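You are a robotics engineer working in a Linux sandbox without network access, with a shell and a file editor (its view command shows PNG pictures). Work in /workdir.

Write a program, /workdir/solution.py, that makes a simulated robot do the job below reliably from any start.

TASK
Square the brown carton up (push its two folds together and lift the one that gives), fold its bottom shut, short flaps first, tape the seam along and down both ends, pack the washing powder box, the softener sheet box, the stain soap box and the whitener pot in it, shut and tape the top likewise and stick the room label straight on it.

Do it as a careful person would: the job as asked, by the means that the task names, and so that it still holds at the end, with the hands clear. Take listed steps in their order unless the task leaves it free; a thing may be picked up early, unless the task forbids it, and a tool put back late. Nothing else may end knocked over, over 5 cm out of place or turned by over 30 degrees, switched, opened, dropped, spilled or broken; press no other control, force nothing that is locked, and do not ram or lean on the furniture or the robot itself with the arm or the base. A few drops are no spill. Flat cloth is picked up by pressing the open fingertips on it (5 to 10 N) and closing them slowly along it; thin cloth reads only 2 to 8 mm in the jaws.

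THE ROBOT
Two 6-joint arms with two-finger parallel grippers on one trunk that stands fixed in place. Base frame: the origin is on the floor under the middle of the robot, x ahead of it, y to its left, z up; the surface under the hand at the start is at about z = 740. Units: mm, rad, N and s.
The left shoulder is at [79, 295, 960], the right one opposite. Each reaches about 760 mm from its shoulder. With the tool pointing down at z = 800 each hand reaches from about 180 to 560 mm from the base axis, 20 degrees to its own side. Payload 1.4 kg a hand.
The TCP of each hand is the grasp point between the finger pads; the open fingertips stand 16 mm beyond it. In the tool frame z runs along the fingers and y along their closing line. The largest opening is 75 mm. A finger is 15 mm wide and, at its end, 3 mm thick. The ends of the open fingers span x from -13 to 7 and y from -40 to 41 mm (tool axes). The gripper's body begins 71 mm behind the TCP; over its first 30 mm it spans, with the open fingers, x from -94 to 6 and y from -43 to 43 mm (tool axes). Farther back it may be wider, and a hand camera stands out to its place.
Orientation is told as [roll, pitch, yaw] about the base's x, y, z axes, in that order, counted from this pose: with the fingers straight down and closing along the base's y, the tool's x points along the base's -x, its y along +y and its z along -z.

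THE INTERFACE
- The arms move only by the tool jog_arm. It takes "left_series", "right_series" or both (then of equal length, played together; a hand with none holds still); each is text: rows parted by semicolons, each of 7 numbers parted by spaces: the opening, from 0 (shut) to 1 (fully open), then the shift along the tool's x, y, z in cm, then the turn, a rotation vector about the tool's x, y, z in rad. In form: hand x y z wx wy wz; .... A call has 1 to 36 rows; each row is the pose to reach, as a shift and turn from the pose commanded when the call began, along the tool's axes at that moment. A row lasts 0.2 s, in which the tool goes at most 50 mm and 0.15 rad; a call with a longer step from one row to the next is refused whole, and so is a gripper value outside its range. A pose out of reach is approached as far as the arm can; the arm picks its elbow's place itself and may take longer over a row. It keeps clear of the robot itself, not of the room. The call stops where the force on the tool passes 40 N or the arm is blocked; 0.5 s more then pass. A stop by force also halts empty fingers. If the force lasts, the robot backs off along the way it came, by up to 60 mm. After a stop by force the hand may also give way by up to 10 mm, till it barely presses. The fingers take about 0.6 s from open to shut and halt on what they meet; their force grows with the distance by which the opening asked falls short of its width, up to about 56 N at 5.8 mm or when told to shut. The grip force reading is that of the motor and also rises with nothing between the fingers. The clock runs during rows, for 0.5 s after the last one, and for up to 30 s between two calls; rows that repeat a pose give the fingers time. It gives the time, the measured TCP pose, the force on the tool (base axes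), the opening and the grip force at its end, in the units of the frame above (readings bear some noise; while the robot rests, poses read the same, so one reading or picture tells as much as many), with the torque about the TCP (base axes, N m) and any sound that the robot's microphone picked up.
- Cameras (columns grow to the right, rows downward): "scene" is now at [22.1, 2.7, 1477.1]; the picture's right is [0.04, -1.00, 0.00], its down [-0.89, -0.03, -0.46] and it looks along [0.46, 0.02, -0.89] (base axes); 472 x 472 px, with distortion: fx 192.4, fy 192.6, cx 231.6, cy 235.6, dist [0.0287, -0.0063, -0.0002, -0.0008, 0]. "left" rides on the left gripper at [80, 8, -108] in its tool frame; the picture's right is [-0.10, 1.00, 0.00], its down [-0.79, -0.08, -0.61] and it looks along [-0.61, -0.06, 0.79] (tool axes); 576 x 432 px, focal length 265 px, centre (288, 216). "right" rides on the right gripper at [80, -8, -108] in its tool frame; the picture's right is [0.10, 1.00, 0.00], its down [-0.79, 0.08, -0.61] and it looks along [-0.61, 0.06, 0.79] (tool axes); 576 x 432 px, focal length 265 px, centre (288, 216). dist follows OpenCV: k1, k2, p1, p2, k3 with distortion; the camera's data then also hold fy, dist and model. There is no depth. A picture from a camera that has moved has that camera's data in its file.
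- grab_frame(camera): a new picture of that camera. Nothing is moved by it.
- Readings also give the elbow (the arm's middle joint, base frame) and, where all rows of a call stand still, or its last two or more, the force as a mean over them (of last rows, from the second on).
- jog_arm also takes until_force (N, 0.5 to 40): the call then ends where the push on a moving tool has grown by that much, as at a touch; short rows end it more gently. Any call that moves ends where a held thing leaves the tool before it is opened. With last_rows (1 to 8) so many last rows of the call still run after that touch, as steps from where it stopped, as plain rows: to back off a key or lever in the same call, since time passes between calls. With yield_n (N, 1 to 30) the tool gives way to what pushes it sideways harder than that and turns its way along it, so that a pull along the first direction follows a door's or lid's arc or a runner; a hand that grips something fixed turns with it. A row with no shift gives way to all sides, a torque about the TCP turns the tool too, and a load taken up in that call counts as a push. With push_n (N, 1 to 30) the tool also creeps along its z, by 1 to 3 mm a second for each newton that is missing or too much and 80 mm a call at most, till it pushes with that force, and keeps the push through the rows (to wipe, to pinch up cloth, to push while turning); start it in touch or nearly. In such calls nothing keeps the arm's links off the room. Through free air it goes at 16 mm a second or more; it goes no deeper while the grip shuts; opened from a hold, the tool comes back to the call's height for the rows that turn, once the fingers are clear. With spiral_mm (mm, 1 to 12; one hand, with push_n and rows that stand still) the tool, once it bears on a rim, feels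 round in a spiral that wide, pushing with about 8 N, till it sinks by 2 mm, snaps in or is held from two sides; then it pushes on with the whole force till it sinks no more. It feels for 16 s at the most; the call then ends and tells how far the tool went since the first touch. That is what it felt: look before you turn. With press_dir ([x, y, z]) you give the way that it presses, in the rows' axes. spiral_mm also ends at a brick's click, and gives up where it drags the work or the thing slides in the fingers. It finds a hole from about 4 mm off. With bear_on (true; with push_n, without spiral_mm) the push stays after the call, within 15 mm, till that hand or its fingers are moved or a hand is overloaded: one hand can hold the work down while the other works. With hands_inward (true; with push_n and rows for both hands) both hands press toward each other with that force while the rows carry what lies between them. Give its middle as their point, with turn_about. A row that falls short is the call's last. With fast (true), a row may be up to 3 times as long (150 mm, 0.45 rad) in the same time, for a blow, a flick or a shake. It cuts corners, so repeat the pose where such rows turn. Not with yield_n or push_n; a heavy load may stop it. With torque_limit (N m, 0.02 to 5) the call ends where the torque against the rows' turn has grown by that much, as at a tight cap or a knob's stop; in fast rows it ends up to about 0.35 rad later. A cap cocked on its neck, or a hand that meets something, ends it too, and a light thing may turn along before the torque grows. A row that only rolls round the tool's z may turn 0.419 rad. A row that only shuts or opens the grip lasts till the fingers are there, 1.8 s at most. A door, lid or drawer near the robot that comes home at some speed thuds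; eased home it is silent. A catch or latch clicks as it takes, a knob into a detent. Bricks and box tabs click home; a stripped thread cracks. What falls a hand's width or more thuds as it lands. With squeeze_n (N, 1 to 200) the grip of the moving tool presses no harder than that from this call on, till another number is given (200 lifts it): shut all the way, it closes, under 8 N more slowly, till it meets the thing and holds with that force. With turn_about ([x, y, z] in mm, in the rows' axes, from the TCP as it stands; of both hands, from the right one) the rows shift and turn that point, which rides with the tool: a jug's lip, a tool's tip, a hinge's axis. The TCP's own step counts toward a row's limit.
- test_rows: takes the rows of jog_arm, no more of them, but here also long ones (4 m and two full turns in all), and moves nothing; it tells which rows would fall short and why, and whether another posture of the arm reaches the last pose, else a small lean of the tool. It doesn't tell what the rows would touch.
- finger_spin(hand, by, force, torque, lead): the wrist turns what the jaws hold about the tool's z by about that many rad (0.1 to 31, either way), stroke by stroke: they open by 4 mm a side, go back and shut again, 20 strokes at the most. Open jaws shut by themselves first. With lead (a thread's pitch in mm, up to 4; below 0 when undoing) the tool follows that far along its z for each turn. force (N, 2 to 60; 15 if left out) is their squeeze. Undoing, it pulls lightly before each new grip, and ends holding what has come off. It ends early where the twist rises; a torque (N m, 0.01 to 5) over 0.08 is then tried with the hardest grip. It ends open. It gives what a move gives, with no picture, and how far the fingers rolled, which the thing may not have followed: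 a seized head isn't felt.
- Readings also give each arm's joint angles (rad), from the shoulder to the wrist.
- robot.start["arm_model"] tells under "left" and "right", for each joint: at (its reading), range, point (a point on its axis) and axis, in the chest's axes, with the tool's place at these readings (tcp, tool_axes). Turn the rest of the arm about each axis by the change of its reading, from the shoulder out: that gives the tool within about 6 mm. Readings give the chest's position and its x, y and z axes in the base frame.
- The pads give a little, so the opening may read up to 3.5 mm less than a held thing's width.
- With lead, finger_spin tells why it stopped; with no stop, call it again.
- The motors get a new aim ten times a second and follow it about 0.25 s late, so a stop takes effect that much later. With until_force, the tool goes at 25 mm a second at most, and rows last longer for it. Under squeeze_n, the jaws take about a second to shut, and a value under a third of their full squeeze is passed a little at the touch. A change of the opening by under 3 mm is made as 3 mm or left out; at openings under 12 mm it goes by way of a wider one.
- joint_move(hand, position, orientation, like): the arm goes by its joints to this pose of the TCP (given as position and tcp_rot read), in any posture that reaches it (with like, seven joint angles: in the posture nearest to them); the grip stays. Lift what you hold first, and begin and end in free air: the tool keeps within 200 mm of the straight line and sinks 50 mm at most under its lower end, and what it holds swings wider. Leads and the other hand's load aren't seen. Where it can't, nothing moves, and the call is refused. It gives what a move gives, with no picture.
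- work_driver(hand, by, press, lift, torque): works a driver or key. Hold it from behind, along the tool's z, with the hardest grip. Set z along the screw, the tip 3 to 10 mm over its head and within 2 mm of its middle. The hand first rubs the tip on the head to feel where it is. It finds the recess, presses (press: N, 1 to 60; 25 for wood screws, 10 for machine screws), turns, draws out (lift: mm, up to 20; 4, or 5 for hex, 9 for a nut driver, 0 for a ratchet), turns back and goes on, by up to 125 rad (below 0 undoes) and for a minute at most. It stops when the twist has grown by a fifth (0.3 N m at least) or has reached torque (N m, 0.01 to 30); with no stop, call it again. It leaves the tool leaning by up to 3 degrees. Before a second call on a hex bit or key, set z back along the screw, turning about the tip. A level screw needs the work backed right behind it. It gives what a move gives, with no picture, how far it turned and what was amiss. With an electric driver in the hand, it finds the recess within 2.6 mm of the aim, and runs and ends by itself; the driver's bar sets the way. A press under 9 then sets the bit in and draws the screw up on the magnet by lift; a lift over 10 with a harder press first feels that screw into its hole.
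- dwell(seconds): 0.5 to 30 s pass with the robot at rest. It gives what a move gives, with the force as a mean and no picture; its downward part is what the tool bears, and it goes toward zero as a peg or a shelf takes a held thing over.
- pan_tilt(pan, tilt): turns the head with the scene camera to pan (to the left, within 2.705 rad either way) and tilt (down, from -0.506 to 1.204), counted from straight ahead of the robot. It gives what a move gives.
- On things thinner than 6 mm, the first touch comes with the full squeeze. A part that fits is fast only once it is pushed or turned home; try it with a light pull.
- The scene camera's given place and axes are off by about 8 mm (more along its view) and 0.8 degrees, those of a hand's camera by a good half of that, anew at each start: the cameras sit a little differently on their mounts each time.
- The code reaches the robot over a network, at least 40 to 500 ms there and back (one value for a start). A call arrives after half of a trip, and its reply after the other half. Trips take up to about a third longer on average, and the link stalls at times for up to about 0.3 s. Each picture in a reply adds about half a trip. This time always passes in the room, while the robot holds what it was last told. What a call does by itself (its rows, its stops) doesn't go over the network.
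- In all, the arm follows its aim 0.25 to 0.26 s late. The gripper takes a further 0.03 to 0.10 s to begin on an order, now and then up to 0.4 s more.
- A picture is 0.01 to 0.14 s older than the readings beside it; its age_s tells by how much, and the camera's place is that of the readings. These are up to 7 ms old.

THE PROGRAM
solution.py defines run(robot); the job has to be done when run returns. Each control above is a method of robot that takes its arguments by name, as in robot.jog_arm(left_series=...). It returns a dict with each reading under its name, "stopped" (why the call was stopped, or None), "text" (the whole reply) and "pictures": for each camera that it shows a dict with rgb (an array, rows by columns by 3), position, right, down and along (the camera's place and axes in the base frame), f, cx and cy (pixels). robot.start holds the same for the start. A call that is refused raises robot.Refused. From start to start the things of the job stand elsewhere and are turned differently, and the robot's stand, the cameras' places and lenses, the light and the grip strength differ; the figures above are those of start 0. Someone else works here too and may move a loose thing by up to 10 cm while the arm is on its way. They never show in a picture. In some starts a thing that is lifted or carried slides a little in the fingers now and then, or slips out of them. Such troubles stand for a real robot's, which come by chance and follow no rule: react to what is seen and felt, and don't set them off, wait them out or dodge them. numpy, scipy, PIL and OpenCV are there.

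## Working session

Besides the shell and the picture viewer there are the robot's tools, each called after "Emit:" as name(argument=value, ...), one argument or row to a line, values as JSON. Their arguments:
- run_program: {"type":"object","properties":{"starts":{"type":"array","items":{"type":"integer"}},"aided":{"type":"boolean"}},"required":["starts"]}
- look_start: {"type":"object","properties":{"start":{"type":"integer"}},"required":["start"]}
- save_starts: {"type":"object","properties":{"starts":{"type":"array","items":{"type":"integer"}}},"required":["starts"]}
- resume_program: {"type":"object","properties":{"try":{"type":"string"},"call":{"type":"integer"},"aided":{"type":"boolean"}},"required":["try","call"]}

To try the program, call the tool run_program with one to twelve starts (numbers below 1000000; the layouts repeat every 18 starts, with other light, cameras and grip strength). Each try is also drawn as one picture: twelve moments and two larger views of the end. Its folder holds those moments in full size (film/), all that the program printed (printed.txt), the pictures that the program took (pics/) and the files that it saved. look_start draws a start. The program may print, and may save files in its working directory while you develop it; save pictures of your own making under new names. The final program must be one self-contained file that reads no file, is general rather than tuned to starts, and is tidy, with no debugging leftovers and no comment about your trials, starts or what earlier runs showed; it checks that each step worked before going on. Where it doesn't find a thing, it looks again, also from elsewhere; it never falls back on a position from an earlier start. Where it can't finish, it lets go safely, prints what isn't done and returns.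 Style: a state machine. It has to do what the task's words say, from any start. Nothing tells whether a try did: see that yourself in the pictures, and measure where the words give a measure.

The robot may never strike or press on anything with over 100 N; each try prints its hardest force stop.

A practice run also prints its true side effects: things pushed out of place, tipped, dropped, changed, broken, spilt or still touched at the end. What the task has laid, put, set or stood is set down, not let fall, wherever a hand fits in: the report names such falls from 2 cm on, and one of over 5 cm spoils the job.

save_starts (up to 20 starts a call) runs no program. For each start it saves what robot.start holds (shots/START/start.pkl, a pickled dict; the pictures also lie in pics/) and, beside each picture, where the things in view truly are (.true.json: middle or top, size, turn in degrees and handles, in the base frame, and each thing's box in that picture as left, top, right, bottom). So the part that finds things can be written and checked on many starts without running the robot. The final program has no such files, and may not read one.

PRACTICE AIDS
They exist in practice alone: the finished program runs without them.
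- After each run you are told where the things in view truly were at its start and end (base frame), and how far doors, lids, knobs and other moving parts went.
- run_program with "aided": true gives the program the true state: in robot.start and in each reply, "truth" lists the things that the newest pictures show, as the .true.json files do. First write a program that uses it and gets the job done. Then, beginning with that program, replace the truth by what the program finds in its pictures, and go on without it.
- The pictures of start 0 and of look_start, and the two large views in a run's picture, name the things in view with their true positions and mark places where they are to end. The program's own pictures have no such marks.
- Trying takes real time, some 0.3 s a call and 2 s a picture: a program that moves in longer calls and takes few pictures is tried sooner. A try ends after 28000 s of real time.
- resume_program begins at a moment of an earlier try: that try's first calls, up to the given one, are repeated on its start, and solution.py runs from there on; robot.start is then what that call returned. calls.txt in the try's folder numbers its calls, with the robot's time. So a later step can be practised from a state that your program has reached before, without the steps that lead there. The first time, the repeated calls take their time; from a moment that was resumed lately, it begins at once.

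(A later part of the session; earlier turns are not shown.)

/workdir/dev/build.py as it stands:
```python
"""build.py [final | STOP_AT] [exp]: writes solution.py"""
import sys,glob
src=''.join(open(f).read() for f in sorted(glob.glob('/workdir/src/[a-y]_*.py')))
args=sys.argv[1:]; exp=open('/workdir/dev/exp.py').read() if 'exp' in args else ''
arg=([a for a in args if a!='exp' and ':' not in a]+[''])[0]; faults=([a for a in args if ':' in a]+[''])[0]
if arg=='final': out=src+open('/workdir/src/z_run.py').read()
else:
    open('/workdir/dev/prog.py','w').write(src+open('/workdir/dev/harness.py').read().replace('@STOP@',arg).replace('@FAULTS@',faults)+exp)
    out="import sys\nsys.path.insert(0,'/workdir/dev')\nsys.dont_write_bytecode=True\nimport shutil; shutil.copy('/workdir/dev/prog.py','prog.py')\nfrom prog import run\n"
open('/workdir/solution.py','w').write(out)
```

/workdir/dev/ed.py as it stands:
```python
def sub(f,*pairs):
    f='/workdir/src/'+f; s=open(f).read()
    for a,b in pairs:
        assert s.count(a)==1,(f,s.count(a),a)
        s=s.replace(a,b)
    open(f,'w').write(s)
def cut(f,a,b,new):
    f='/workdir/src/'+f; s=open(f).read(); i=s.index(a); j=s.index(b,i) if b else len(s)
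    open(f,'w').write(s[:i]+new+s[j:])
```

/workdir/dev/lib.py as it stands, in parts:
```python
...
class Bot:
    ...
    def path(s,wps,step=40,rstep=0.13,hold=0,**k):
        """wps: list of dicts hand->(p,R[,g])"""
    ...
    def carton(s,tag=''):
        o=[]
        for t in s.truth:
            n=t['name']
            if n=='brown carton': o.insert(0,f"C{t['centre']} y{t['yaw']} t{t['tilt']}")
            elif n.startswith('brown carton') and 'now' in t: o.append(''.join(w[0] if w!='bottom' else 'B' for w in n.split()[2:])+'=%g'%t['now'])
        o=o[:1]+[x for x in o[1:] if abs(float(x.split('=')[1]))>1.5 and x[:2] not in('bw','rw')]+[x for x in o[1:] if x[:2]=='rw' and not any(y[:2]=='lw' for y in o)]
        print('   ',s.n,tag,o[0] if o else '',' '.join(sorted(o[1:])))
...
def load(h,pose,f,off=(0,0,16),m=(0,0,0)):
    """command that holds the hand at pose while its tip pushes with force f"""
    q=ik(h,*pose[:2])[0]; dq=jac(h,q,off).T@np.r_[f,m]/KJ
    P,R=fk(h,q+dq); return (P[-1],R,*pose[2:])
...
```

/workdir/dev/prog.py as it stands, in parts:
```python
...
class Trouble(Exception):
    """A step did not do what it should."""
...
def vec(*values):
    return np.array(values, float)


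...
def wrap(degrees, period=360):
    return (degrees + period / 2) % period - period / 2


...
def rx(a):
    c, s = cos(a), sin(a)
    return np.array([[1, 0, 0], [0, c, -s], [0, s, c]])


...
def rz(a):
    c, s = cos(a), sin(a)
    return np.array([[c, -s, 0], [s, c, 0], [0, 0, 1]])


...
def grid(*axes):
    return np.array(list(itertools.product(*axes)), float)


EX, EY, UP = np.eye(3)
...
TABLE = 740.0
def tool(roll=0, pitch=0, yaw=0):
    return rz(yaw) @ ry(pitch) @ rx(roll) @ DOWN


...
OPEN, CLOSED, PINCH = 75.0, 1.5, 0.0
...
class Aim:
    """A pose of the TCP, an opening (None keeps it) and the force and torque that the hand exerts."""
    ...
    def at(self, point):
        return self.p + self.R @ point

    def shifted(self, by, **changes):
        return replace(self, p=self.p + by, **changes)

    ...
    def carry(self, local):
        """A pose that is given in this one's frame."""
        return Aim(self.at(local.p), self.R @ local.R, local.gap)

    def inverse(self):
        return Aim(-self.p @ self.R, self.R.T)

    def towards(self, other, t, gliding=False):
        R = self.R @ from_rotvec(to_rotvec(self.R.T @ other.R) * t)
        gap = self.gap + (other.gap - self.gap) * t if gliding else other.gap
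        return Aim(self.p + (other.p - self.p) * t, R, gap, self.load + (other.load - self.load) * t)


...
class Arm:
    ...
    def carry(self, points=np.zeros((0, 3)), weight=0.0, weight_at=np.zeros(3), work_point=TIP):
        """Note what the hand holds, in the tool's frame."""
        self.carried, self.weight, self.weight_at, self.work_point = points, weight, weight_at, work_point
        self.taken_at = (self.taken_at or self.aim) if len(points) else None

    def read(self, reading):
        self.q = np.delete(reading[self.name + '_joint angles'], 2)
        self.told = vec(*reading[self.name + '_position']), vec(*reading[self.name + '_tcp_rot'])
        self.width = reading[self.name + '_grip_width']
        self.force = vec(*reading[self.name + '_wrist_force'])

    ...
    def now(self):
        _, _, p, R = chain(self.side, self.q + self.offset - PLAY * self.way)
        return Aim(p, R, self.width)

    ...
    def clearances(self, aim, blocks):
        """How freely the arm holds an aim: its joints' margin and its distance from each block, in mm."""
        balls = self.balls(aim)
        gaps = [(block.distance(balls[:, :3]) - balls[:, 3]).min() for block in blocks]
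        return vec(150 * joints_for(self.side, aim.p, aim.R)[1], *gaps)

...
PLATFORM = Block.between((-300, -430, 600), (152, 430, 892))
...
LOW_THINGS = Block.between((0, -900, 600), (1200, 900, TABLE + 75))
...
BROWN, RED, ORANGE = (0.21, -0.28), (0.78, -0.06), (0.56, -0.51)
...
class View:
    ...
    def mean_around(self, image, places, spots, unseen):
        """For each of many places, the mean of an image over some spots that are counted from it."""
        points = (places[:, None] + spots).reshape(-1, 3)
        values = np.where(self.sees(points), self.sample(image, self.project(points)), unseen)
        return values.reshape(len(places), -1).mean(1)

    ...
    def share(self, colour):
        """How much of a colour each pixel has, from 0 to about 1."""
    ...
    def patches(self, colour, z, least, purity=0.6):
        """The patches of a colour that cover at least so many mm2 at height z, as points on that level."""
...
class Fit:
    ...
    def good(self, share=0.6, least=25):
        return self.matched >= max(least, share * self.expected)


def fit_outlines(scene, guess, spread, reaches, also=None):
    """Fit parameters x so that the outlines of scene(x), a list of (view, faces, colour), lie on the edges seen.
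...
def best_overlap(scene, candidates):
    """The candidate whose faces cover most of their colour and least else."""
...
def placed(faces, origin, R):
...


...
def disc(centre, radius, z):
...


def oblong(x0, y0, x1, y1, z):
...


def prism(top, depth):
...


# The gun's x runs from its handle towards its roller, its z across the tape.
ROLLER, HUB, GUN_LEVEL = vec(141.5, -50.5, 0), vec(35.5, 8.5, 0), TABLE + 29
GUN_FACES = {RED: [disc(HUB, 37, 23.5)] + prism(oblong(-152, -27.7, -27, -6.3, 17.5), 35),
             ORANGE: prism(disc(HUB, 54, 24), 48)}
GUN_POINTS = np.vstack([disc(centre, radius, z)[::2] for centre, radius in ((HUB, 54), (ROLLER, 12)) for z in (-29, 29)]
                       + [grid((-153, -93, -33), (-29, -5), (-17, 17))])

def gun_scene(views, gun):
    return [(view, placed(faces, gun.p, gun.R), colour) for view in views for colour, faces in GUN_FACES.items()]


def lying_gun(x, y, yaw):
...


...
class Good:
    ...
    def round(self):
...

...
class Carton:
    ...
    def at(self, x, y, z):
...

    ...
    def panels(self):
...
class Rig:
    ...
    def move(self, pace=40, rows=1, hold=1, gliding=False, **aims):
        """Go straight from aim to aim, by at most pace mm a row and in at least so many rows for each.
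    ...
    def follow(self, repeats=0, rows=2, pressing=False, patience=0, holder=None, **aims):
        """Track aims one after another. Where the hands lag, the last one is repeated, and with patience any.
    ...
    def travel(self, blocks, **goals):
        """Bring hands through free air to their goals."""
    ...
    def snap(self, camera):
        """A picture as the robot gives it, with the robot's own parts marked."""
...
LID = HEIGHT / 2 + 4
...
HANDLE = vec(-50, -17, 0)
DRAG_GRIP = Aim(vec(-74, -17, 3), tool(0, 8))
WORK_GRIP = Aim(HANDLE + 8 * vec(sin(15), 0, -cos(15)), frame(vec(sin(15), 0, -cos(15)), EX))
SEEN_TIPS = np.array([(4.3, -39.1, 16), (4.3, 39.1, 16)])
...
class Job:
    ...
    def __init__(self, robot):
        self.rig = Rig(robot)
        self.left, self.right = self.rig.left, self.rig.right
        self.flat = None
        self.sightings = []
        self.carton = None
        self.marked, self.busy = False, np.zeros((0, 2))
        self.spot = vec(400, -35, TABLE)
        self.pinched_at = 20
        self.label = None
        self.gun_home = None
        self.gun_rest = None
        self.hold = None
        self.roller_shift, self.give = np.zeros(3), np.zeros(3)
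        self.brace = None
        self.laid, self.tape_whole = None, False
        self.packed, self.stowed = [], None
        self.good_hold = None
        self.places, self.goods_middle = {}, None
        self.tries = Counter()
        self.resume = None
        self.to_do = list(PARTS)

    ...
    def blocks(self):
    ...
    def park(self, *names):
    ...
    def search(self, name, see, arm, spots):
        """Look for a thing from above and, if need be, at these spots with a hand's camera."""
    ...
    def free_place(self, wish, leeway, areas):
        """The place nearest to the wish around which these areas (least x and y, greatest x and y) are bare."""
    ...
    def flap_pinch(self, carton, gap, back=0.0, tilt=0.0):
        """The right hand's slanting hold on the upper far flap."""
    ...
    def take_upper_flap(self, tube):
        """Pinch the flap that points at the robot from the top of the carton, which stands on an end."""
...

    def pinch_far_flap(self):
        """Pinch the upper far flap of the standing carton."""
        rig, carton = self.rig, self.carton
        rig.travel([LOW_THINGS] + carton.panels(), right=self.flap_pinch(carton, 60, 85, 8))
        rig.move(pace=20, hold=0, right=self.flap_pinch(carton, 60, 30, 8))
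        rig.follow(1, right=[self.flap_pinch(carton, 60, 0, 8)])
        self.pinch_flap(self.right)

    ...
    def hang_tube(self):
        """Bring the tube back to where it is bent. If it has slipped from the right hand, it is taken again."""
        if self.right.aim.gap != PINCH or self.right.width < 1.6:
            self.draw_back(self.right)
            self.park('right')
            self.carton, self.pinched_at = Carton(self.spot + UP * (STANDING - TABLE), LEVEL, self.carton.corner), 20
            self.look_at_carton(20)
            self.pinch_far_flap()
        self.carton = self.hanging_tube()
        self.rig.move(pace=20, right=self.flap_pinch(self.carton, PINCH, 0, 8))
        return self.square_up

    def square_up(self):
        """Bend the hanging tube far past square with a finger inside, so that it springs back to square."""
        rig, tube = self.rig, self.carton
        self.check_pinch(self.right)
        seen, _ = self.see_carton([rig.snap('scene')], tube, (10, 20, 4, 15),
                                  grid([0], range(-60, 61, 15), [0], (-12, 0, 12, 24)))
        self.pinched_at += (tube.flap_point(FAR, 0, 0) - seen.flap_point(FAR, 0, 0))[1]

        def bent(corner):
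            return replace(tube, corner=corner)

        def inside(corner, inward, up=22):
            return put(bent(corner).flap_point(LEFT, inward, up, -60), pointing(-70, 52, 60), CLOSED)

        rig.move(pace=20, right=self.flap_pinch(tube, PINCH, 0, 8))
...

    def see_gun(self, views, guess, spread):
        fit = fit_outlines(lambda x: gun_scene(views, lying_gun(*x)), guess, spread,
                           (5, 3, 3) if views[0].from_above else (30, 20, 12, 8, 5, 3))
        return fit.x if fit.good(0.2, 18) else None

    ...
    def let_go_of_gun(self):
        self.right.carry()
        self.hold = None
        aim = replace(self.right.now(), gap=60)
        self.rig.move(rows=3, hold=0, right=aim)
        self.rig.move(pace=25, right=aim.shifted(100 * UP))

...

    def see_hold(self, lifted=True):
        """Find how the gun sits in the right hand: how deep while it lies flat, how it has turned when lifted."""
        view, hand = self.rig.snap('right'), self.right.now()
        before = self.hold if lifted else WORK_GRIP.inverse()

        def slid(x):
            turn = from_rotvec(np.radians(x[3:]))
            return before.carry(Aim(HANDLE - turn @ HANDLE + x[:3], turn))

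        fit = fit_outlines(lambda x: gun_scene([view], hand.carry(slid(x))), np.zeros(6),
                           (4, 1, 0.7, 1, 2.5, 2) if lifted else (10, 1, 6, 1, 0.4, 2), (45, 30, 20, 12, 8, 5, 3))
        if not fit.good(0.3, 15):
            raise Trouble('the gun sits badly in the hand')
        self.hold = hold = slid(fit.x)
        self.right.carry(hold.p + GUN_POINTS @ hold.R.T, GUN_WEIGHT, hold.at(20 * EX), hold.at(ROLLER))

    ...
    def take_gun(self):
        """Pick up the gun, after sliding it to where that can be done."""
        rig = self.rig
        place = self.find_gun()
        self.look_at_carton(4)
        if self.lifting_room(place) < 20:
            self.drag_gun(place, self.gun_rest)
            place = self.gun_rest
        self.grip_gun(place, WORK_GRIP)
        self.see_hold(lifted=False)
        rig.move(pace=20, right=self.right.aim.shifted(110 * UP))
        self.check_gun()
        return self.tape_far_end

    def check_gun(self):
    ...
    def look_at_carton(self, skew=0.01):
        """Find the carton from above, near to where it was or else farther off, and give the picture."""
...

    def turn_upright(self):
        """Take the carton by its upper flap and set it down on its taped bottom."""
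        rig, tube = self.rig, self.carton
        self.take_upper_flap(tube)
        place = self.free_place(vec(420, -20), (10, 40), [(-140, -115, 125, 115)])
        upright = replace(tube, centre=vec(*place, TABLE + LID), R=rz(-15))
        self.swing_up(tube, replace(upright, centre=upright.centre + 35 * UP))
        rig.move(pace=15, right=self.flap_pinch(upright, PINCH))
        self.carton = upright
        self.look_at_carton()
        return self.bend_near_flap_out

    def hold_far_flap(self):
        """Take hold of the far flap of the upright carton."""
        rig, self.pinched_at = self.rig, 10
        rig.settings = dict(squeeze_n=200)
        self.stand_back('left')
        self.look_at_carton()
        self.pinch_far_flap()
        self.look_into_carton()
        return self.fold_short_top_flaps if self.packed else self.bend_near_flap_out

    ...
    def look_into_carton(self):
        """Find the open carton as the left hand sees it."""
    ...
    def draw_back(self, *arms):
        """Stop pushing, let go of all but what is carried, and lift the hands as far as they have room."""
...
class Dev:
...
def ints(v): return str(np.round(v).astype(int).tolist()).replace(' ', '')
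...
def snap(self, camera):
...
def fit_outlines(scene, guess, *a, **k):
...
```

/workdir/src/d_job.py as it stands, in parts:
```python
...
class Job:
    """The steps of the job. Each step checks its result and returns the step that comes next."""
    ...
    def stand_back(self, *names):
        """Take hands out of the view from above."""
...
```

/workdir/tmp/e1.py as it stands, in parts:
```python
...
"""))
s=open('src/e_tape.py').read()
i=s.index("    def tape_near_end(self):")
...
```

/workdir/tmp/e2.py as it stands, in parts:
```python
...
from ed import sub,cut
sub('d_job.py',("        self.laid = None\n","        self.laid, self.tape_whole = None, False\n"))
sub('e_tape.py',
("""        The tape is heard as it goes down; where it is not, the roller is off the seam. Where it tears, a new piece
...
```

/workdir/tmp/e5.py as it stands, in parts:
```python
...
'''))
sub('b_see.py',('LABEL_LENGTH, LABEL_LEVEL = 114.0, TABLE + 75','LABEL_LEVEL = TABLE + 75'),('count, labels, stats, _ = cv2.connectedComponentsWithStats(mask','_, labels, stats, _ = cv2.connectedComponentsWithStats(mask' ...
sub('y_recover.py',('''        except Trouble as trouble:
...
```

View /workdir/tmp/o.png

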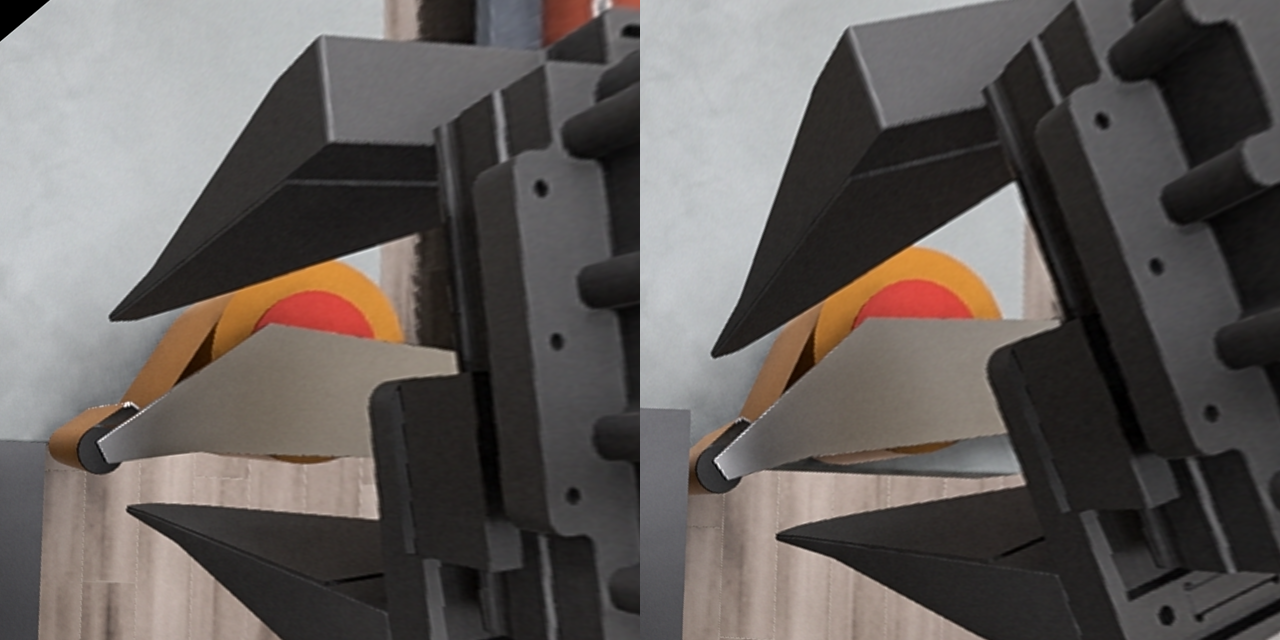

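```bash
cd /workdir; cat > tmp/e3.py <<'EOF'
import sys; sys.path.insert(0,'dev')
from ed import sub,cut
sub('b_see.py',
("""# The gun's x runs from its handle towards its roller, its z across the tape.
ROLLER, HUB, GUN_LEVEL = vec(141.5, -50.5, 0), vec(35.5, 8.5, 0), TABLE + 29
GUN_FACES = {RED: [disc(HUB, 37, 23.5)] + prism(oblong(-152, -27.7, -27, -6.3, 17.5), 35),
             ORANGE: prism(disc(HUB, 54, 24), 48)}
""","""def gun_faces(hub, arc, root):
    return {RED: [disc(hub, 37, 23.5)[arc]] + prism(oblong(-152, -27.7, root, -6.3, 17.5), 35),
            ORANGE: prism(disc(hub, 54, 24)[arc], 48)}


# The gun's x runs from its handle towards its roller, its z across the tape. Upturned, it has its roll on the other
# side of the handle, half hidden by a plate.
ROLLER, HUB, GUN_LEVEL = vec(141.5, -50.5, 0), vec(35.5, 8.5, 0), TABLE + 29
GUN_FACES = gun_faces(HUB, slice(24), -27), gun_faces(HUB - 51 * EY, slice(13, 24), -38)
"""),
("""def gun_scene(views, gun):
    return [(view, placed(faces, gun.p, gun.R), colour) for view in views for colour, faces in GUN_FACES.items()]
""","""def gun_scene(view, gun, upturned=False):
    return [(view, placed(faces, gun.p, gun.R), colour) for colour, faces in GUN_FACES[upturned].items()]
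"""))
sub('d_job.py',
("""DRAG_GRIP = Aim(vec(-74, -17, 3), tool(0, 8))
""","""DRAG_GRIP, BACKHAND_GRIP = (Aim(vec(-74, -17, 3), tool(0, 8, yaw)) for yaw in (0, 180))
SIDE_GRIP = Aim(vec(-56, -14, 10), rx(-65) @ tool(0, 0))
"""),
("        self.gun_rest = None\n","        self.gun_rest = None\n        self.gun_fell, self.gun_upturned = False, False\n"),
("""        rig, carton = self.rig, self.carton
        rig.travel([LOW_THINGS] + carton.panels(), right=self.flap_pinch(carton, 60, 85, 8))
        rig.move(pace=20, hold=0, right=self.flap_pinch(carton, 60, 30, 8))
        rig.follow(1, right=[self.flap_pinch(carton, 60, 0, 8)])
""","""        rig, carton = self.rig, self.carton
        rig.travel([LOW_THINGS] + carton.panels(), right=self.flap_pinch(carton, 60, 85, tilt))
        rig.move(pace=20, hold=0, right=self.flap_pinch(carton, 60, 30, tilt))
        rig.follow(1, right=[self.flap_pinch(carton, 60, 0, tilt)])
"""),("def pinch_far_flap(self):","def pinch_far_flap(self, tilt=8):"))
sub('f_turn.py',
("""    def turn_upright(self):
""","""    def packing_place(self):
        place = self.free_place(vec(420, -20), (10, 40), [(-140, -115, 125, 115)])
        return replace(self.carton, centre=vec(*place, TABLE + LID), R=rz(-15))

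    def turn_upright(self):
"""),
("""        rig, tube = self.rig, self.carton
        self.take_upper_flap(tube)
        place = self.free_place(vec(420, -20), (10, 40), [(-140, -115, 125, 115)])
        upright = replace(tube, centre=vec(*place, TABLE + LID), R=rz(-15))
""","""        rig, tube, upright = self.rig, self.carton, self.packing_place()
        self.take_upper_flap(tube)
"""),
('''"""Take hold of the far flap of the upright carton."""''','''"""Take hold of the far flap of the upright carton, and draw the carton nearer if it stands far off."""'''),
("""        self.pinch_far_flap()
        self.look_into_carton()
""","""        if self.right.room(self.flap_pinch(self.carton, PINCH, 0, 8)) > 55:
            self.pinch_far_flap()
        else:
            self.pinch_far_flap(-10)
            self.carton = self.packing_place()
            rig.move(pace=10, right=self.flap_pinch(self.carton, PINCH))
            self.look_at_carton()
        self.look_into_carton()
"""))
s=open('src/e_tape.py').read()
a=s.index("    def see_gun("); b=s.index("    def see_hold(")
s=s[:a]+'''    def see_gun(self, view, guess, spread):
        fit = fit_outlines(lambda x: gun_scene(view, lying_gun(*x), self.gun_upturned), guess, spread,
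                           (5, 3, 3) if view.from_above else (30, 20, 12, 8, 5, 3))
        return fit.x if fit.good(0.2, 18) else None

    def spot_gun(self, view):
        """Where the gun lies on its side in a picture: x, y and yaw, or None. After a fall, that may be either side."""
        guesses = []
        for points in view.patches(ORANGE, GUN_LEVEL + 24, 3000)[:3]:
            roll = (points.min(0) + points.max(0)) / 2
            guesses += [(np.r_[(roll - rz(yaw) @ GUN_FACES[upturned][ORANGE][0].mean(0))[:2] + (x, y), yaw], upturned)
                        for x, y, yaw in grid((-20, 0, 20), (-20, 0, 20), range(-180, 180, 10))
                        for upturned in {False, self.gun_fell}]
        if not guesses:
            return None
        guess, self.gun_upturned = best_overlap(lambda x: gun_scene(view, lying_gun(*x[0]), x[1])[:1], guesses)
        place = self.see_gun(view, guess, (15, 15, 8))
        if place is None or not self.gun_fell:
            return place
        gun, handle = lying_gun(*place), grid(range(-140, -45, 10), [-17], [12])
        return place if view.mean_around(view.share(RED), gun.p[None], handle @ gun.R.T, 0)[0] > 0.4 else None

    def find_gun(self):
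        """Where the gun lies. If it has fallen on its wrong side, it is turned over first."""
        for _ in range(4):
            self.park('right')
            place = self.search('tape gun', self.spot_gun, self.right,
                                ((380, -400), (280, -540), (480, -300), (330, -280)))
            if not self.gun_upturned:
                return place
            self.drag_gun(place, self.gun_rest)
            self.turn_gun_over(self.gun_rest)
        raise Trouble('the gun does not turn over')

    def grip_gun(self, place, grip):
        """Close the right hand on the gun's handle; gives where the gun lies."""
        rig, sideways = self.rig, grip is SIDE_GRIP
        above = lying_gun(*place).carry(DRAG_GRIP if sideways else grip).shifted(75 * UP, gap=OPEN)
        rig.travel(self.blocks(), right=above)
        place = self.see_gun(rig.snap('right'), place, (15, 15, 6))
        if place is None:
            raise Trouble('the tape gun is not where it was')
        aim = replace(lying_gun(*place).carry(grip), gap=60)
        if sideways:
            rig.move(pace=25, hold=0, right=aim.shifted(40 * UP - 50 * aim.R[:, 2]))
            rig.follow(1, right=[aim.shifted(5 * UP - 42 * aim.R[:, 2] * (1, 1, 0))])
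        else:
            rig.move(pace=25, hold=0, right=aim.shifted(25 * UP))
        rig.follow(2, right=[aim])
        rig.move(rows=4, right=replace(self.right.aim, gap=PINCH))
        if not 18 < self.right.width < (44 if sideways else 27):
            raise Trouble('the right hand missed the handle')
        return place

    def let_go_of_gun(self):
        self.right.carry()
        self.hold = None
        aim = replace(self.right.now(), gap=60)
        self.rig.move(rows=3, hold=0, right=aim)
        self.rig.move(pace=25, right=aim.shifted(100 * UP))

    def drag_gun(self, place, goal):
        """Slide and turn the gun on the table."""
        def room(grip):
            return min(5, *(self.right.room(lying_gun(*end).carry(grip)) for end in (place, goal)))

        place = self.grip_gun(place, max(DRAG_GRIP, BACKHAND_GRIP, key=room))
        place[2] = goal[2] + wrap(place[2] - goal[2])
        if self.gun_home is None:
            self.gun_home = place
        grip = lying_gun(*place).inverse().carry(replace(self.right.now(), gap=PINCH))
        way = [lying_gun(*(place + (goal - place) * t)).carry(grip) for t in np.linspace(0, 1, 9)[1:]]
        self.rig.move(pace=20, hold=0, right=way)
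        self.rig.follow(2, right=way[-1:])
        self.let_go_of_gun()

    def turn_gun_over(self, place):
        """Take the gun from one side of its handle, and lay it down from the other."""
        rig, turned = self.rig, lying_gun(*(place - (0, 0, 70)))
        self.grip_gun(place, SIDE_GRIP)
        rig.move(pace=20, hold=0, right=self.right.aim.shifted(150 * UP))

        def laying(back, up, gap=PINCH):
            return Aim(turned.at(HANDLE + (0, -back, up)), turned.R @ rx(140) @ SIDE_GRIP.R, gap)

        rig.move(pace=20, right=[laying(0, 170), laying(0, 50)])
        rig.move(pace=8, gliding=True, right=[laying(20, 28, 60), laying(100, 28, 60)])
        rig.move(right=laying(100, 130, 60))

'''+s[b:]
open('src/e_tape.py','w').write(s)
sub('e_tape.py',("gun_scene([view], hand","gun_scene(view, hand"),
("""        view, hand = self.rig.snap('right'), self.right.now()
""","""        self.check_gun()
        view, hand = self.rig.snap('right'), self.right.now()
"""),
("""            self.right.carry()
            raise Trouble('the gun slipped""","""            self.right.carry()
            self.gun_fell = True
            raise Trouble('the gun slipped"""))
EOF
python tmp/e3.py; grep -n "gun_scene\|see_gun\|GUN_FACES" src/*.py dev/*.py | grep -v "prog.py" | cut -c1-140; grep -n "def wrap" -A3 src/a_core.py; grep -n "def tool" -A4 src/a_core.py; cat dev/exp.py | head -20; tr ' ' '\n' < runs/153_start87/marks.txt | head -12 | tr '\n' ' '
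```

```text
src/b_see.py:291:GUN_FACES = gun_faces(HUB, slice(24), -27), gun_faces(HUB - 51 * EY, slice(13, 24), -38)
src/b_see.py:296:def gun_scene(view, gun, upturned=False):
src/b_see.py:297:    return [(view, placed(faces, gun.p, gun.R), colour) for colour, faces in GUN_FACES[upturned].items()]
src/e_tape.py:4:    def see_gun(self, view, guess, spread):
src/e_tape.py:5:        fit = fit_outlines(lambda x: gun_scene(view, lying_gun(*x), self.gun_upturned), guess, spread,
src/e_tape.py:14:            guesses += [(np.r_[(roll - rz(yaw) @ GUN_FACES[upturned][ORANGE][0].mean(0))[:2] + (x, y), yaw], upturned)
src/e_tape.py:19:        guess, self.gun_upturned = best_overlap(lambda x: gun_scene(view, lying_gun(*x[0]), x[1])[:1], guesses)
src/e_tape.py:20:        place = self.see_gun(view, guess, (15, 15, 8))
src/e_tape.py:43:        place = self.see_gun(rig.snap('right'), place, (15, 15, 6))
src/e_tape.py:103:        fit = fit_outlines(lambda x: gun_scene(view, hand.carry(slid(x))), np.zeros(6),
39:def wrap(degrees, period=360):
40-    return (degrees + period / 2) % period - period / 2
41-
42-
95:def tool(roll=0, pitch=0, yaw=0):
96-    return rz(yaw) @ ry(pitch) @ rx(roll) @ DOWN
97-
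98-
99-def pointing(azimuth, dip, roll=0):

def label_text():
    return ' '.join('%s%s y%d t%d' % (t['name'][:6], ints(vec(*t['centre'])), t['yaw'], t.get('tilt', 0)) for t in Dev.truth if 'label' in t['name'])
carton_text = label_text
_cal = Job.calibrate
def calibrate(self):
    _cal(self); return self.take_label
Job.calibrate = calibrate
def stick_label(self):
    rig = self.rig; C = Aim(vec(400, -20, 845), rz(-20))
    for z, dip in ((110, 50), (70, 30)):
        rig.travel(self.blocks(), right=self.label_grip(C, -41, z, dip), left=rig.looking(self.left, C.at(vec(0, 0, 70)), pointing(-85, 25), 330))
        for c in ('scene', 'left', 'right'): rig.snap(c)
        log(label_text()); log([t for t in Dev.truth if t['name'] == 'room label'])
Job.stick_label = stick_label
get_ready@0 survey@5 calibrate@8 survey@33 place_flat@36 calibrate@44 survey@75 slide_gun_aside@78 survey@91 place_flat@94 open_carton@94 take_tube@118 
```

```bash
cd /workdir; cat > tmp/e4.py <<'EOF'
import sys; sys.path.insert(0,'dev')
from ed import sub,cut
sub('d_job.py',("vec(-56, -14, 10)","vec(-56, -20, 10)"))
s=open('src/e_tape.py').read()
a=s.index("    def turn_gun_over("); b=s.index("    def see_hold(")
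s=s[:a]+'''    def turn_gun_over(self):
        """Take the gun from one side of its handle, and lay it down from the other where it first lay."""
        rig, home = self.rig, lying_gun(*self.gun_home)

        def laying(aside, up, gap=PINCH, tilt=140):
            return Aim(home.at(HANDLE + (0, aside, up)), home.R @ rx(tilt) @ SIDE_GRIP.R, gap)

        self.grip_gun(self.gun_rest, SIDE_GRIP)
        rig.move(pace=20, right=[self.right.aim.shifted(140 * UP), laying(30, 160, tilt=70), laying(30, 160),
                                 laying(30, 50)])
        rig.move(pace=8, gliding=True, right=[laying(10, 28, 60), laying(-70, 28, 60)])
        rig.move(right=laying(-70, 130, 60))

'''+s[b:]
s=s.replace("self.turn_gun_over(self.gun_rest)","self.turn_gun_over()")
open('src/e_tape.py','w').write(s)
EOF
python tmp/e4.py; python dev/build.py final; cat > tmp/r2.py <<'EOF'
import sys,glob,pickle,os; os.environ['DRY']='1'; sys.dont_write_bytecode=True; sys.path.insert(0,'/workdir/dev')
import prog; from prog import *
seen=set()
for f in sorted(glob.glob('/workdir/runs/1[45]*/ck_*take_gun.pkl')):
    n=int(f.split('start')[1].split('/')[0])%18
    if n in seen: continue
    seen.add(n); _,_,st,rg=pickle.load(open(f,'rb')); arm=rg['right']; home,rest=lying_gun(*st['gun_home']),lying_gun(*st['gun_rest'])
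    def laying(aside,up,gap=PINCH,tilt=140): return Aim(home.at(HANDLE+(0,aside,up)),home.R@rx(tilt)@SIDE_GRIP.R,gap)
    g=replace(rest.carry(SIDE_GRIP),gap=60)
    way=[rest.carry(DRAG_GRIP).shifted(75*UP,gap=OPEN),g.shifted(40*UP-50*g.R[:,2]),g.shifted(5*UP-42*g.R[:,2]*(1,1,0)),g,g.shifted(140*UP),laying(30,160,tilt=70),laying(30,160),laying(30,50),laying(-70,28,60),laying(-70,130,60)]
    print(n,np.round(st['gun_home']),np.round(st['gun_rest']),' '.join('%d/%d'%tuple(np.min([arm.clearances(a.towards(b,t),[PLATFORM]) for t in (.25,.5,.75,1)],0)) for a,b in zip(way,way[1:])), 'back %d'%arm.room(rest.carry(BACKHAND_GRIP),[PLATFORM]))
EOF
python dev/build.py; python tmp/r2.py
```

```text
0 [ 313. -387.  -16.] [ 330. -430.   60.] -78/-10 -127/-50 -112/-48 -42/-15 52/86 -28/40 -15/2 -26/18 -57/81 back 128
3 [ 391. -368.  -11.] [ 390. -470.   61.] 14/17 -34/-10 -26/-1 18/27 59/127 -35/77 -24/62 -47/55 -74/64 back 114
6 [ 402. -324.   10.] [ 390. -430.   54.] 8/21 -37/-6 -30/1 14/30 54/119 -74/102 -64/77 -123/11 -137/17 back 95
10 [ 508. -472.    6.] [ 390. -470.   49.] 17/26 -24/4 -17/11 23/38 -5/107 -232/41 -238/19 -424/11 -416/16 back 94
14 [ 399. -384.    1.] [ 350. -470.   45.] -2/11 -56/-27 -48/-20 1/8 53/109 -80/97 -69/70 -124/5 -153/11 back 98
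1 [ 438. -481.    3.] [ 390. -470.   49.] 17/26 -24/4 -17/11 23/38 31/136 -159/38 -152/13 -290/6 -282/11 back 94
2 [ 382. -473.   15.] [ 390. -470.   49.] 17/26 -24/4 -17/11 23/38 43/143 -168/37 -160/11 -261/6 -252/11 back 94
5 [ 451. -428.   21.] [ 390. -430.   54.] 8/21 -37/-6 -30/1 14/30 31/137 -165/42 -158/20 -344/13 -335/18 back 95
13 [ 390. -406.   10.] [ 390. -470.   61.] 14/17 -34/-10 -26/-1 18/27 50/144 -105/84 -96/55 -130/6 -158/11 back 114
15 [ 399. -389.    8.] [ 390. -430.   54.] 8/21 -37/-6 -30/1 14/30 51/122 -99/87 -89/60 -128/7 -156/12 back 95
16 [ 473. -429.   10.] [ 390. -470.   49.] 17/26 -24/4 -17/11 23/38 25/131 -158/43 -151/20 -315/12 -307/16 back 94
17 [ 481. -404.   14.] [ 390. -430.   54.] 8/21 -37/-6 -30/1 14/30 25/131 -159/45 -151/23 -320/14 -311/19 back 95
11 [ 400. -408.   22.] [ 390. -430.   66.] 2/13 -50/-18 -41/-10 7/21 46/148 -151/54 -140/18 -222/11 -213/16 back 121
12 [ 331. -374.   -2.] [ 330. -430.   60.] -78/-10 -127/-50 -112/-48 -42/-15 52/94 -49/58 -38/38 -57/54 -83/63 back 128
4 [ 349. -450.   -8.] [ 350. -450.   60.] -26/0 -85/-42 -73/-40 -14/-4 55/112 -78/101 -68/70 -126/2 -156/8 back 125
7 [ 416. -395.   -4.] [ 390. -470.   49.] 17/26 -24/4 -17/11 23/38 50/125 -81/93 -71/66 -121/5 -150/11 back 94
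8 [ 348. -398.    4.] [ 330. -430.   60.] -78/-10 -127/-50 -112/-48 -42/-15 54/101 -74/98 -64/76 -128/1 -130/23 back 128
9 [ 318. -373.    1.] [ 290. -410.   59.] -312/-59 -429/-63 -195/-60 -121/-33 39/74 -52/59 -41/37 -61/52 -86/61 back 81
```

```bash
cd /workdir; cat > tmp/r3.py <<'EOF'
import sys,glob,pickle,os; os.environ['DRY']='1'; sys.dont_write_bytecode=True; sys.path.insert(0,'/workdir/dev')
import prog; from prog import *
_,_,st,rg=pickle.load(open(glob.glob('/workdir/runs/153*/ck_*take_gun.pkl')[0],'rb')); arm=rg['right']
def f(p):
    home=lying_gun(*p)
    def laying(aside,up,gap=PINCH,tilt=135): return Aim(home.at(HANDLE+(0,aside,up)),home.R@rx(tilt)@SIDE_GRIP.R,gap)
    g=replace(home.carry(SIDE_GRIP),gap=60)
    a=[home.carry(DRAG_GRIP).shifted(75*UP,gap=OPEN),g.shifted(50*UP-42*g.R[:,2]*(1,1,0)),g.shifted(5*UP-42*g.R[:,2]*(1,1,0)),g]
    b=[laying(50,160),laying(50,50),laying(-45,28,60)]
    return '%4d/%4d'%tuple(min(arm.room(x,[PLATFORM]) for x in w) for w in (a,b))
for x in (300,330,360,390):
  for y in (-340,-380,-420,-460): print(x,y,' | '.join(f((x,y,yaw)) for yaw in (-60,-45,-30,-15,0,15)))
for f_ in sorted(glob.glob('/workdir/runs/14[36]*/ck_*take_gun.pkl'))[::2]: print(np.round(pickle.load(open(f_,'rb'))[2]['label'] if pickle.load(open(f_,'rb'))[2]['label'] is not None else 0),end=' ')
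EOF
python tmp/r3.py; grep -n "def feeder_block" -A4 src/b_see.py
```

```text
300 -340  -35/ -75 |  -19/ -72 |    2/ -33 |    9/ -28 |  -17/ -15 |  -45/ -36
300 -380  -30/ -75 |  -10/ -42 |   14/ -33 |    9/ -15 |  -17/ -31 |  -45/ -52
300 -420  -27/ -56 |   -2/ -26 |   28/ -21 |    9/ -23 |  -17/ -48 |  -45/ -80
300 -460  -24/ -21 |    5/ -19 |   43/  -9 |    9/ -42 |  -17/ -81 |  -45/-125
330 -340  -54/ -63 |  -34/ -64 |  -10/ -21 |   19/   1 |   12/ -18 |  -15/ -45
330 -380  -48/ -63 |  -25/ -40 |    2/  -3 |   38/  -3 |   12/ -35 |  -15/ -69
330 -420  -45/ -56 |  -17/  -2 |   15/  -3 |   39/ -24 |   12/ -60 |  -15/-119
330 -460  -43/ -21 |  -10/   3 |   30/  -6 |   39/ -49 |   12/-107 |  -15/-125
360 -340  -77/ -33 |  -52/ -34 |  -23/ -16 |   10/  21 |   42/ -22 |   14/ -62
360 -380  -71/ -33 |  -43/ -32 |  -11/  14 |   28/  -3 |   42/ -45 |   14/ -95
360 -420  -68/ -30 |  -35/   0 |    1/  19 |   50/ -28 |   42/ -77 |   14/-122
360 -460  -67/ -21 |  -28/  33 |   15/  -6 |   64/ -58 |   42/-118 |   14/-125
390 -340 -126/  -9 |  -76/  -4 |  -40/   8 |   -1/  17 |   49/ -33 |   44/ -89
390 -380 -124/  -3 |  -65/  -4 |  -26/  24 |   17/  -8 |   64/ -60 |   44/-119
390 -420 -118/  -3 |  -57/   3 |  -13/  21 |   38/ -36 |   60/-113 |   44/-122
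390 -460 -118/   0 |  -50/  40 |    0/  -7 |   64/ -73 |   60/-117 |   44/-173
[ 562. -366.  -16.] [ 670. -444.   -7.] [ 648. -425.   -4.] [ 620. -361.    1.] [ 682. -415.   19.] [ 658. -380.  -23.] [ 732. -487.   -0.] [ 621. -448.    9.] [ 606. -372.   -0.] [ 628. -383.   -5.] 0 [ 697. -361.  -14.] [ 697. -361.  -14.] [ 697. -361.  -14.] [ 697. -361.  -14.] [ 730. -479.   -1.] [ 616. -406.   -1.] [ 571. -401.    8.] [ 700. -359.  -14.] [ 583. -449.   12.] [ 638. -491.   12.] [ 571. -394.   -1.] [ 586. -445.   12.] [ 646. -489.   13.] [ 572. -390.    1.] [ 521. -361.   -0.] 330:def feeder_block(label, overhang=0):
331-    return Block(label.at(vec(23 - overhang / 2, 0, -37)), label.R, vec(54 + overhang / 2, 56, 38))
332-
333-
334-@dataclass(frozen=True)
```

```bash
cd /workdir; cat > tmp/e5.py <<'EOF'
import sys; sys.path.insert(0,'dev')
from ed import sub,cut
sub('d_job.py',("rx(-65) @ tool(0, 0))\n","""rx(-65) @ tool(0, 0))
# Where the arm has room to take an upturned gun from its left, and to lay it down from its right.
TURN_FROM, TURN_TO = vec(335, -410, -17), vec(365, -400, -30)
"""))
sub('e_tape.py',("and lay it down from the other where it first lay.","and lay it down from the other."),
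("rig, home = self.rig, lying_gun(*self.gun_home)","rig, goal = self.rig, lying_gun(*TURN_TO)"),
("Aim(home.at(HANDLE + (0, aside, up)), home.R @","Aim(goal.at(HANDLE + (0, aside, up)), goal.R @"),("tilt=140","tilt=135"),
("self.grip_gun(self.gun_rest, SIDE_GRIP)","self.grip_gun(TURN_FROM, SIDE_GRIP)"),
("""laying(30, 160, tilt=70), laying(30, 160),
                                 laying(30, 50)])""","""laying(50, 160, tilt=70), laying(50, 160),
                                 laying(50, 50)])"""),
("[laying(10, 28, 60), laying(-70, 28, 60)]","[laying(30, 28, 60), laying(-45, 28, 60)]"),
("laying(-70, 130, 60)","laying(-45, 130, 60)"),
("""            self.drag_gun(place, self.gun_rest)
            self.turn_gun_over()""","""            self.drag_gun(place, TURN_FROM)
            self.turn_gun_over()"""),
("""            rig.move(pace=25, hold=0, right=aim.shifted(40 * UP - 50 * aim.R[:, 2]))
            rig.follow(1, right=[aim.shifted(5 * UP - 42 * aim.R[:, 2] * (1, 1, 0))])
""","""            beside = aim.shifted(-42 * aim.R[:, 2] * (1, 1, 0))
            rig.move(pace=25, hold=0, right=[beside.shifted(50 * UP), beside.shifted(15 * UP)])
            rig.follow(1, right=[beside.shifted(3 * UP)])
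"""))
EOF
python tmp/e5.py; cat > dev/exp.py <<'EOF'

def gun_text():
    return ' '.join('gun%s y%d t%d' % (ints(vec(*t['centre'])), t['yaw'], t.get('tilt', 0)) for t in Dev.truth if 'gun' in t['name'])
carton_text = gun_text
def survey(self):
    def step(f):
        try: f()
        except Trouble as t: print('trouble', t); self.draw_back(self.right); self.stand_back('right')
        self.rig.snap('scene'); print(Dev.n, gun_text(), self.gun_upturned)
    step(lambda: (self.drag_gun(self.find_gun(), TURN_FROM), self.turn_gun_over(), self.park('right')))
    self.gun_fell = True
    step(lambda: (self.drag_gun(self.search('gun', self.spot_gun, self.right, ((380, -400),)), vec(270, -570, 100)), self.park('right')))
    step(lambda: print(self.find_gun()))
    step(lambda: (self.drag_gun(self.find_gun(), self.gun_rest), self.park('right')))
Job.survey = survey
EOF
python dev/build.py exp
```

```text
(no output)
```

Emit:
resume_program(
  try="153_start87",
  call=91,
  aided=true,
)

```text
start 87: the program ran to its end; ended at 282 s after 55 calls; force stops 0; side effects: none; picture: runs/155_start87/film.png
truly, at the start (base frame, mm): brown carton middle [435.0, -13.0, 742.0], turned -88.0 degrees; washing powder box middle [415.0, 300.0, 760.0], turned -87.0 degrees; brown carton inside top [393.0, -14.0, 818.0], turned -88.0 degrees; softener sheet box middle [500.0, 305.0, 757.0], turned -87.0 degrees; stain soap box middle [588.0, 353.0, 757.0], turned -87.0 degrees; whitener pot middle [593.0, 267.0, 764.0], turned -87.0 degrees; room label middle [624.0, -381.0, 815.0], turned -94.0 degrees; brown carton front bottom flap middle [349.0, -16.0, 742.0], turned to 0.0 degrees (shut 90.0, open 0.0); brown carton back bottom flap middle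 [355.0, -166.0, 751.0], turned to 0.0 degrees (shut 90.0, open 0.0); brown carton left bottom flap middle [352.0, 19.0, 748.0], turned to 0.0 degrees (shut 90.0, open 0.0); brown carton back wall middle [441.0, -162.0, 751.0], turned to 178.0 degrees (shut 90.0, open 0.0); brown carton left wall middle [434.0, 22.0, 748.0], turned to 2.0 degrees (shut 90.0, open 0.0); brown carton front top flap middle [522.0, -9.0, 742.0], turned to 0.0 degrees (shut 90.0, open 0.0); brown carton left top flap middle [516.0, 26.0, 748.0], turned to 0.0 degrees (shut 90.0, open 0.0); brown carton back top flap middle [528.0, -159.0, 751.0], turned to 0.0 degrees (shut 90.0, open 0.0); red tape gun middle [393.0, -385.0, 769.0], turned 8.0 degrees
truly, at the end (base frame, mm): brown carton middle [398.0, 43.0, 742.0], turned -88.0 degrees; washing powder box middle [415.0, 300.0, 760.0], turned -87.0 degrees; brown carton inside top [356.0, 42.0, 818.0], turned -88.0 degrees; softener sheet box middle [500.0, 305.0, 757.0], turned -87.0 degrees; stain soap box middle [588.0, 353.0, 757.0], turned -87.0 degrees; whitener pot middle [593.0, 267.0, 764.0], turned -87.0 degrees; room label middle [624.0, -381.0, 815.0], turned -94.0 degrees; red tape gun middle [385.0, -429.0, 769.0], turned 53.0 degrees; goods tray middle [503.0, 305.0, 746.0], turned -87.0 degrees; brown carton right bottom flap middle [321.0, -144.0, 744.0], turned to 0.0 degrees (shut 90.0, open 0.0)
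truly, parts that move: brown carton front bottom flap turns from 90 (shut) to 0 (open) degrees: 0 at the start, 0 to 0.1 on the way, 0.1 at the end; brown carton back bottom flap turns from 90 (shut) to 0 (open) degrees: 0 at the start, 0 to 0 on the way, 0 at the end; brown carton left bottom flap turns from 90 (shut) to 0 (open) degrees: 0 at the start, 0 to 0 on the way, 0 at the end; brown carton back wall turns from 90 (shut) to 0 (open) degrees: 178 at the start, 178 to 178 on the way, 178 at the end; brown carton left wall turns from 90 (shut) to 0 (open) degrees: 2 at the start, 2 to 2 on the way, 2 at the end; brown carton front top flap turns from 90 (shut) to 0 (open) degrees: 0 at the start, 0 to 0 on the way, 0 at the end; brown carton left top flap turns from 90 (shut) to 0 (open) degrees: 0 at the start, 0 to 0 on the way, 0 at the end; brown carton back top flap turns from 90 (shut) to 0 (open) degrees: 0 at the start, 0 to 0 on the way, 0 at the end
resume 153_start87/ck_091_survey.sig 0.0
trouble the right hand missed the handle
115 gun[326,-443,769] y-19 t0 False
trouble the right hand cannot reach [ 284. -628.  770.]
127 gun[327,-443,769] y-20 t0 False
[ 333.4 -443.5  -20. ]
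130 gun[327,-443,769] y-20 t0 False
146 gun[385,-429,769] y53 t0 False
survey@91 end@146 clock 282 real 102 gun[385,-429,769] y53 t0 TODO 7
```

```bash
cd /workdir; sed -n 1,32p runs/155_start87/log.txt | cut -c1-150; sed -n 58,112p dev/harness.py | cut -c1-330
```

```text
== 91 survey clock 0
  # 93 ['taken']
   fit see_gun:1625 [ 387.  -425.8   54.6] 88 / 126 gun[382,-426,769] y54 t0
94 grip_gun:1662 r[356,-499,832] e[0,-1,1] r0 w75 F4 gun[382,-426,769] y54 t0
  # 95 ['taken']
   fit see_gun:1625 [ 387.8 -426.6   54.5] 151 / 217 gun[382,-426,769] y54 t0
96 grip_gun:1672 r[354,-498,782] e[-4,1,0] r1 w60 F3 gun[382,-426,769] y54 t0
97 grip_gun:1673 r[354,-499,757] e[-3,0,1] r1 w60 F2 gun[382,-426,769] y54 t0
98 grip_gun:1673 r[361,-501,758] e[2,-2,2] r1 w60 F8 gun[382,-426,769] y54 t0
99 grip_gun:1673 r[354,-497,753] e[-3,0,-1] r0 w60 F4 gun[382,-426,769] y54 t0
100 grip_gun:1674 r[354,-499,755] e[-3,-1,0] r1 w22 F4 gun[381,-423,769] y53 t0
101 drag_gun:1697 r[256,-404,754] e[0,-4,-1] r1 w22 F6 gun[331,-405,769] y-17 t0
102 drag_gun:1698 r[256,-403,754] e[0,-2,-1] r0 w22 F6 gun[330,-405,769] y-18 t0
103 let_go_of:1683 r[254,-403,752] e[-2,0,-1] r0 w60 F5 gun[331,-405,769] y-18 t0
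104 let_go_of:1684 r[255,-403,854] e[-1,0,0] r1 w60 F4 gun[331,-405,769] y-18 t0
105 grip_gun:1662 r[255,-402,830] e[-2,2,-1] r0 w75 F4 gun[331,-405,769] y-18 t0
  # 106 ['taken']
   fit see_gun:1625 [ 336.9 -409.5  -17.9] 113 / 226 gun[331,-405,769] y-18 t0
107 grip_gun:1669 r[284,-389,789] e[-1,0,2] r0 w60 F6 gun[331,-405,769] y-18 t0
108 grip_gun:1670 r[286,-389,777] e[1,-1,1] r1 w60 F5 gun[331,-405,769] y-18 t0
109 grip_gun:1673 r[268,-420,773] e[-4,4,1] r1 w60 F6 gun[326,-424,769] y-18 t0
110 grip_gun:1673 r[272,-425,773] e[-2,3,2] r2 w60 F6 gun[326,-426,769] y-19 t0
111 grip_gun:1674 r[281,-431,778] e[7,-3,7] r3 w0 F3 gun[326,-442,769] y-19 t0
112 draw_back:2506 r[282,-433,782] e[0,-2,4] r1 w75 F3 gun[326,-443,769] y-19 t0
113 draw_back:2515 r[282,-432,907] e[1,-2,-1] r1 w75 F3 gun[326,-443,769] y-19 t0
  # 115 ['taken']
  # 116 ['taken']
   fit see_gun:1625 [ 332.7 -444.5  -18.8] 97 / 116 gun[326,-443,769] y-19 t0
117 grip_gun:1662 r[255,-437,831] e[0,-1,0] r0 w75 F3 gun[326,-443,769] y-19 t0
  # 118 ['taken']
   fit see_gun:1625 [ 332.5 -448.   -18.6] 119 / 215 gun[326,-443,769] y-19 t0
119 grip_gun:1672 r[250,-438,782] e[-5,2,1] r1 w60 F2 gun[326,-443,769] y-19 t0
    return 'exp'
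_call = Rig.call
def call(self, control, **a):
    r = _call(self, control, **a); Dev.n += 1
    if 'truth' in r: Dev.truth = r['truth']
    if 'left_position' in r: Dev.reply = {k: v for k, v in r.items() if k not in ('pictures', 'truth')}; Dev.clock = r.get('clock', 0)
    extra = [l[:140] for l in r['text'].split('\n') if not l.startswith(('stops so far', 'clock', 'left_', 'right_', 'left joints', 'right joints', 'chest', 'head'))]
    if control == 'jog_arm' and not DRY: Dev.pending = True
    Dev.last = control, [h for h in self.arms if h + '_series' in a], extra
    if control != 'jog_arm' and control != 'grab_frame' and not DRY: log(Dev.n, caller(), control, a.get('camera', ''), carton_text() if control == 'dwell' else '')
    elif extra and not DRY: log('  #', Dev.n, extra)
    return r
Rig.call = call
_play = Rig.play
FAULTS = [f.split(':') for f in (os.environ.get('FAULTS') or '@FAULTS@').split(',') if ':' in f]
def play(self, steps):
    Dev.plays += 1
    for f in FAULTS:
        if f[0] == Dev.step and int(f[1]) == Dev.plays: FAULTS.remove(f); raise Trouble('injected')
    if DRY: dry_check(self, steps)
    try: _play(self, steps)
    finally:
        if not DRY:
            for h in steps[0]:
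                a = self.arms[h]; Dev.data.append((Dev.n, caller(), h, joints_for(a.side, *a.sent)[0], a.q.copy(), a.way.copy(), a.friction.copy(), a.aim.load.copy(), a.weight, a.force.copy(), len(steps)))
        if not DRY and not caller().startswith(('calibrate', 'park', 'stand_bac')):
            o = []
            for h in steps[0]:
                arm = self.arms[h]; n, a = arm.now(), arm.aim
                o.append('%s%s e%s r%.0f w%.0f F%.0f' % (h[0], np.round(n.at(TIP)).astype(int).tolist(), np.round(n.at(TIP) - a.at(TIP)).astype(int).tolist(), np.degrees(norm(to_rotvec(n.R @ a.R.T))), arm.width, norm(arm.force)))
            if Dev.job.hold is not None and 'right' in steps[0]: o[-1 if list(steps[0])[-1] == 'right' else 0] = gun_text()
            log(Dev.n, caller(), *[x.replace(', ', ',') for x in o], carton_text())
Rig.play = play
def dry_check(rig, steps):
    job = Dev.job; o = []
    for h in steps[0]:
        arm = rig.arms[h]; m = [joints_for(arm.side, s[h].p, s[h].R)[1] for s in steps]; r = [min((b.distance(B[:, :3]) - B[:, 3]).min() for b in rig.fixed) for B in (arm.balls(s[h]) for s in steps)]
        if min(m) < .06: i = int(np.argmin(m)); o.append('%s ik %.2f@%d/%d %s' % (h[0], min(m), i, len(m), np.round(joints_for(arm.side, steps[i][h].p, steps[i][h].R)[0], 2).tolist()))
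        if min(r) < 10:
            a = steps[int(np.argmin(r))][h]; L = arm.link_balls(a)[3:]
            D = np.array([[b.distance(P).min() for P in arm.hand_parts(a)][:6] + [999] * (not len(arm.carried)) + [(b.distance(L[:, :3]) - L[:, 3]).min()] for b in rig.fixed]); i, j = np.unravel_index(D.argmin(), D.shape)
            o.append('%s room %d %s-%s' % (h[0], min(r), 'ffbwcgl'[j], 'PMB'[i]))
        ghost = copy.copy(arm); ghost.carried = arm.carried[:0]; C = [Aim(*ghost.command(s[h]), s[h].gap) for s in steps]
        r = [(PLATFORM.distance(B[:, :3]) - B[:, 3]).min() for B in map(ghost.balls, C)]
        if min(r) < 14: o.append('%s cmd %d' % (h[0], min(r)))
        if job.carton and os.environ.get('BOX'):
            r = [min((b.distance(B[:, :3]) - B[:, 3]).min() for b in job.carton.panels()[6:]) for B in (arm.balls(s[h]) for s in steps)]
            if min(r) < 10: o.append('%s box %d' % (h[0], min(r)))
    cur = {h: a.aim for h, a in rig.arms.items()}
    aa = min(ball_gap(*(rig.arms[h].balls({**cur, **s}[h]) for h in cur)) for s in steps[::2] + steps[-1:])
    if aa < 55: o.append('arms %d' % aa)
    if o and Dev.loud: print('   ', caller(), '; '.join(o))
_snap = Rig.snap
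def snap(self, camera):
    v = _snap(self, camera)
```

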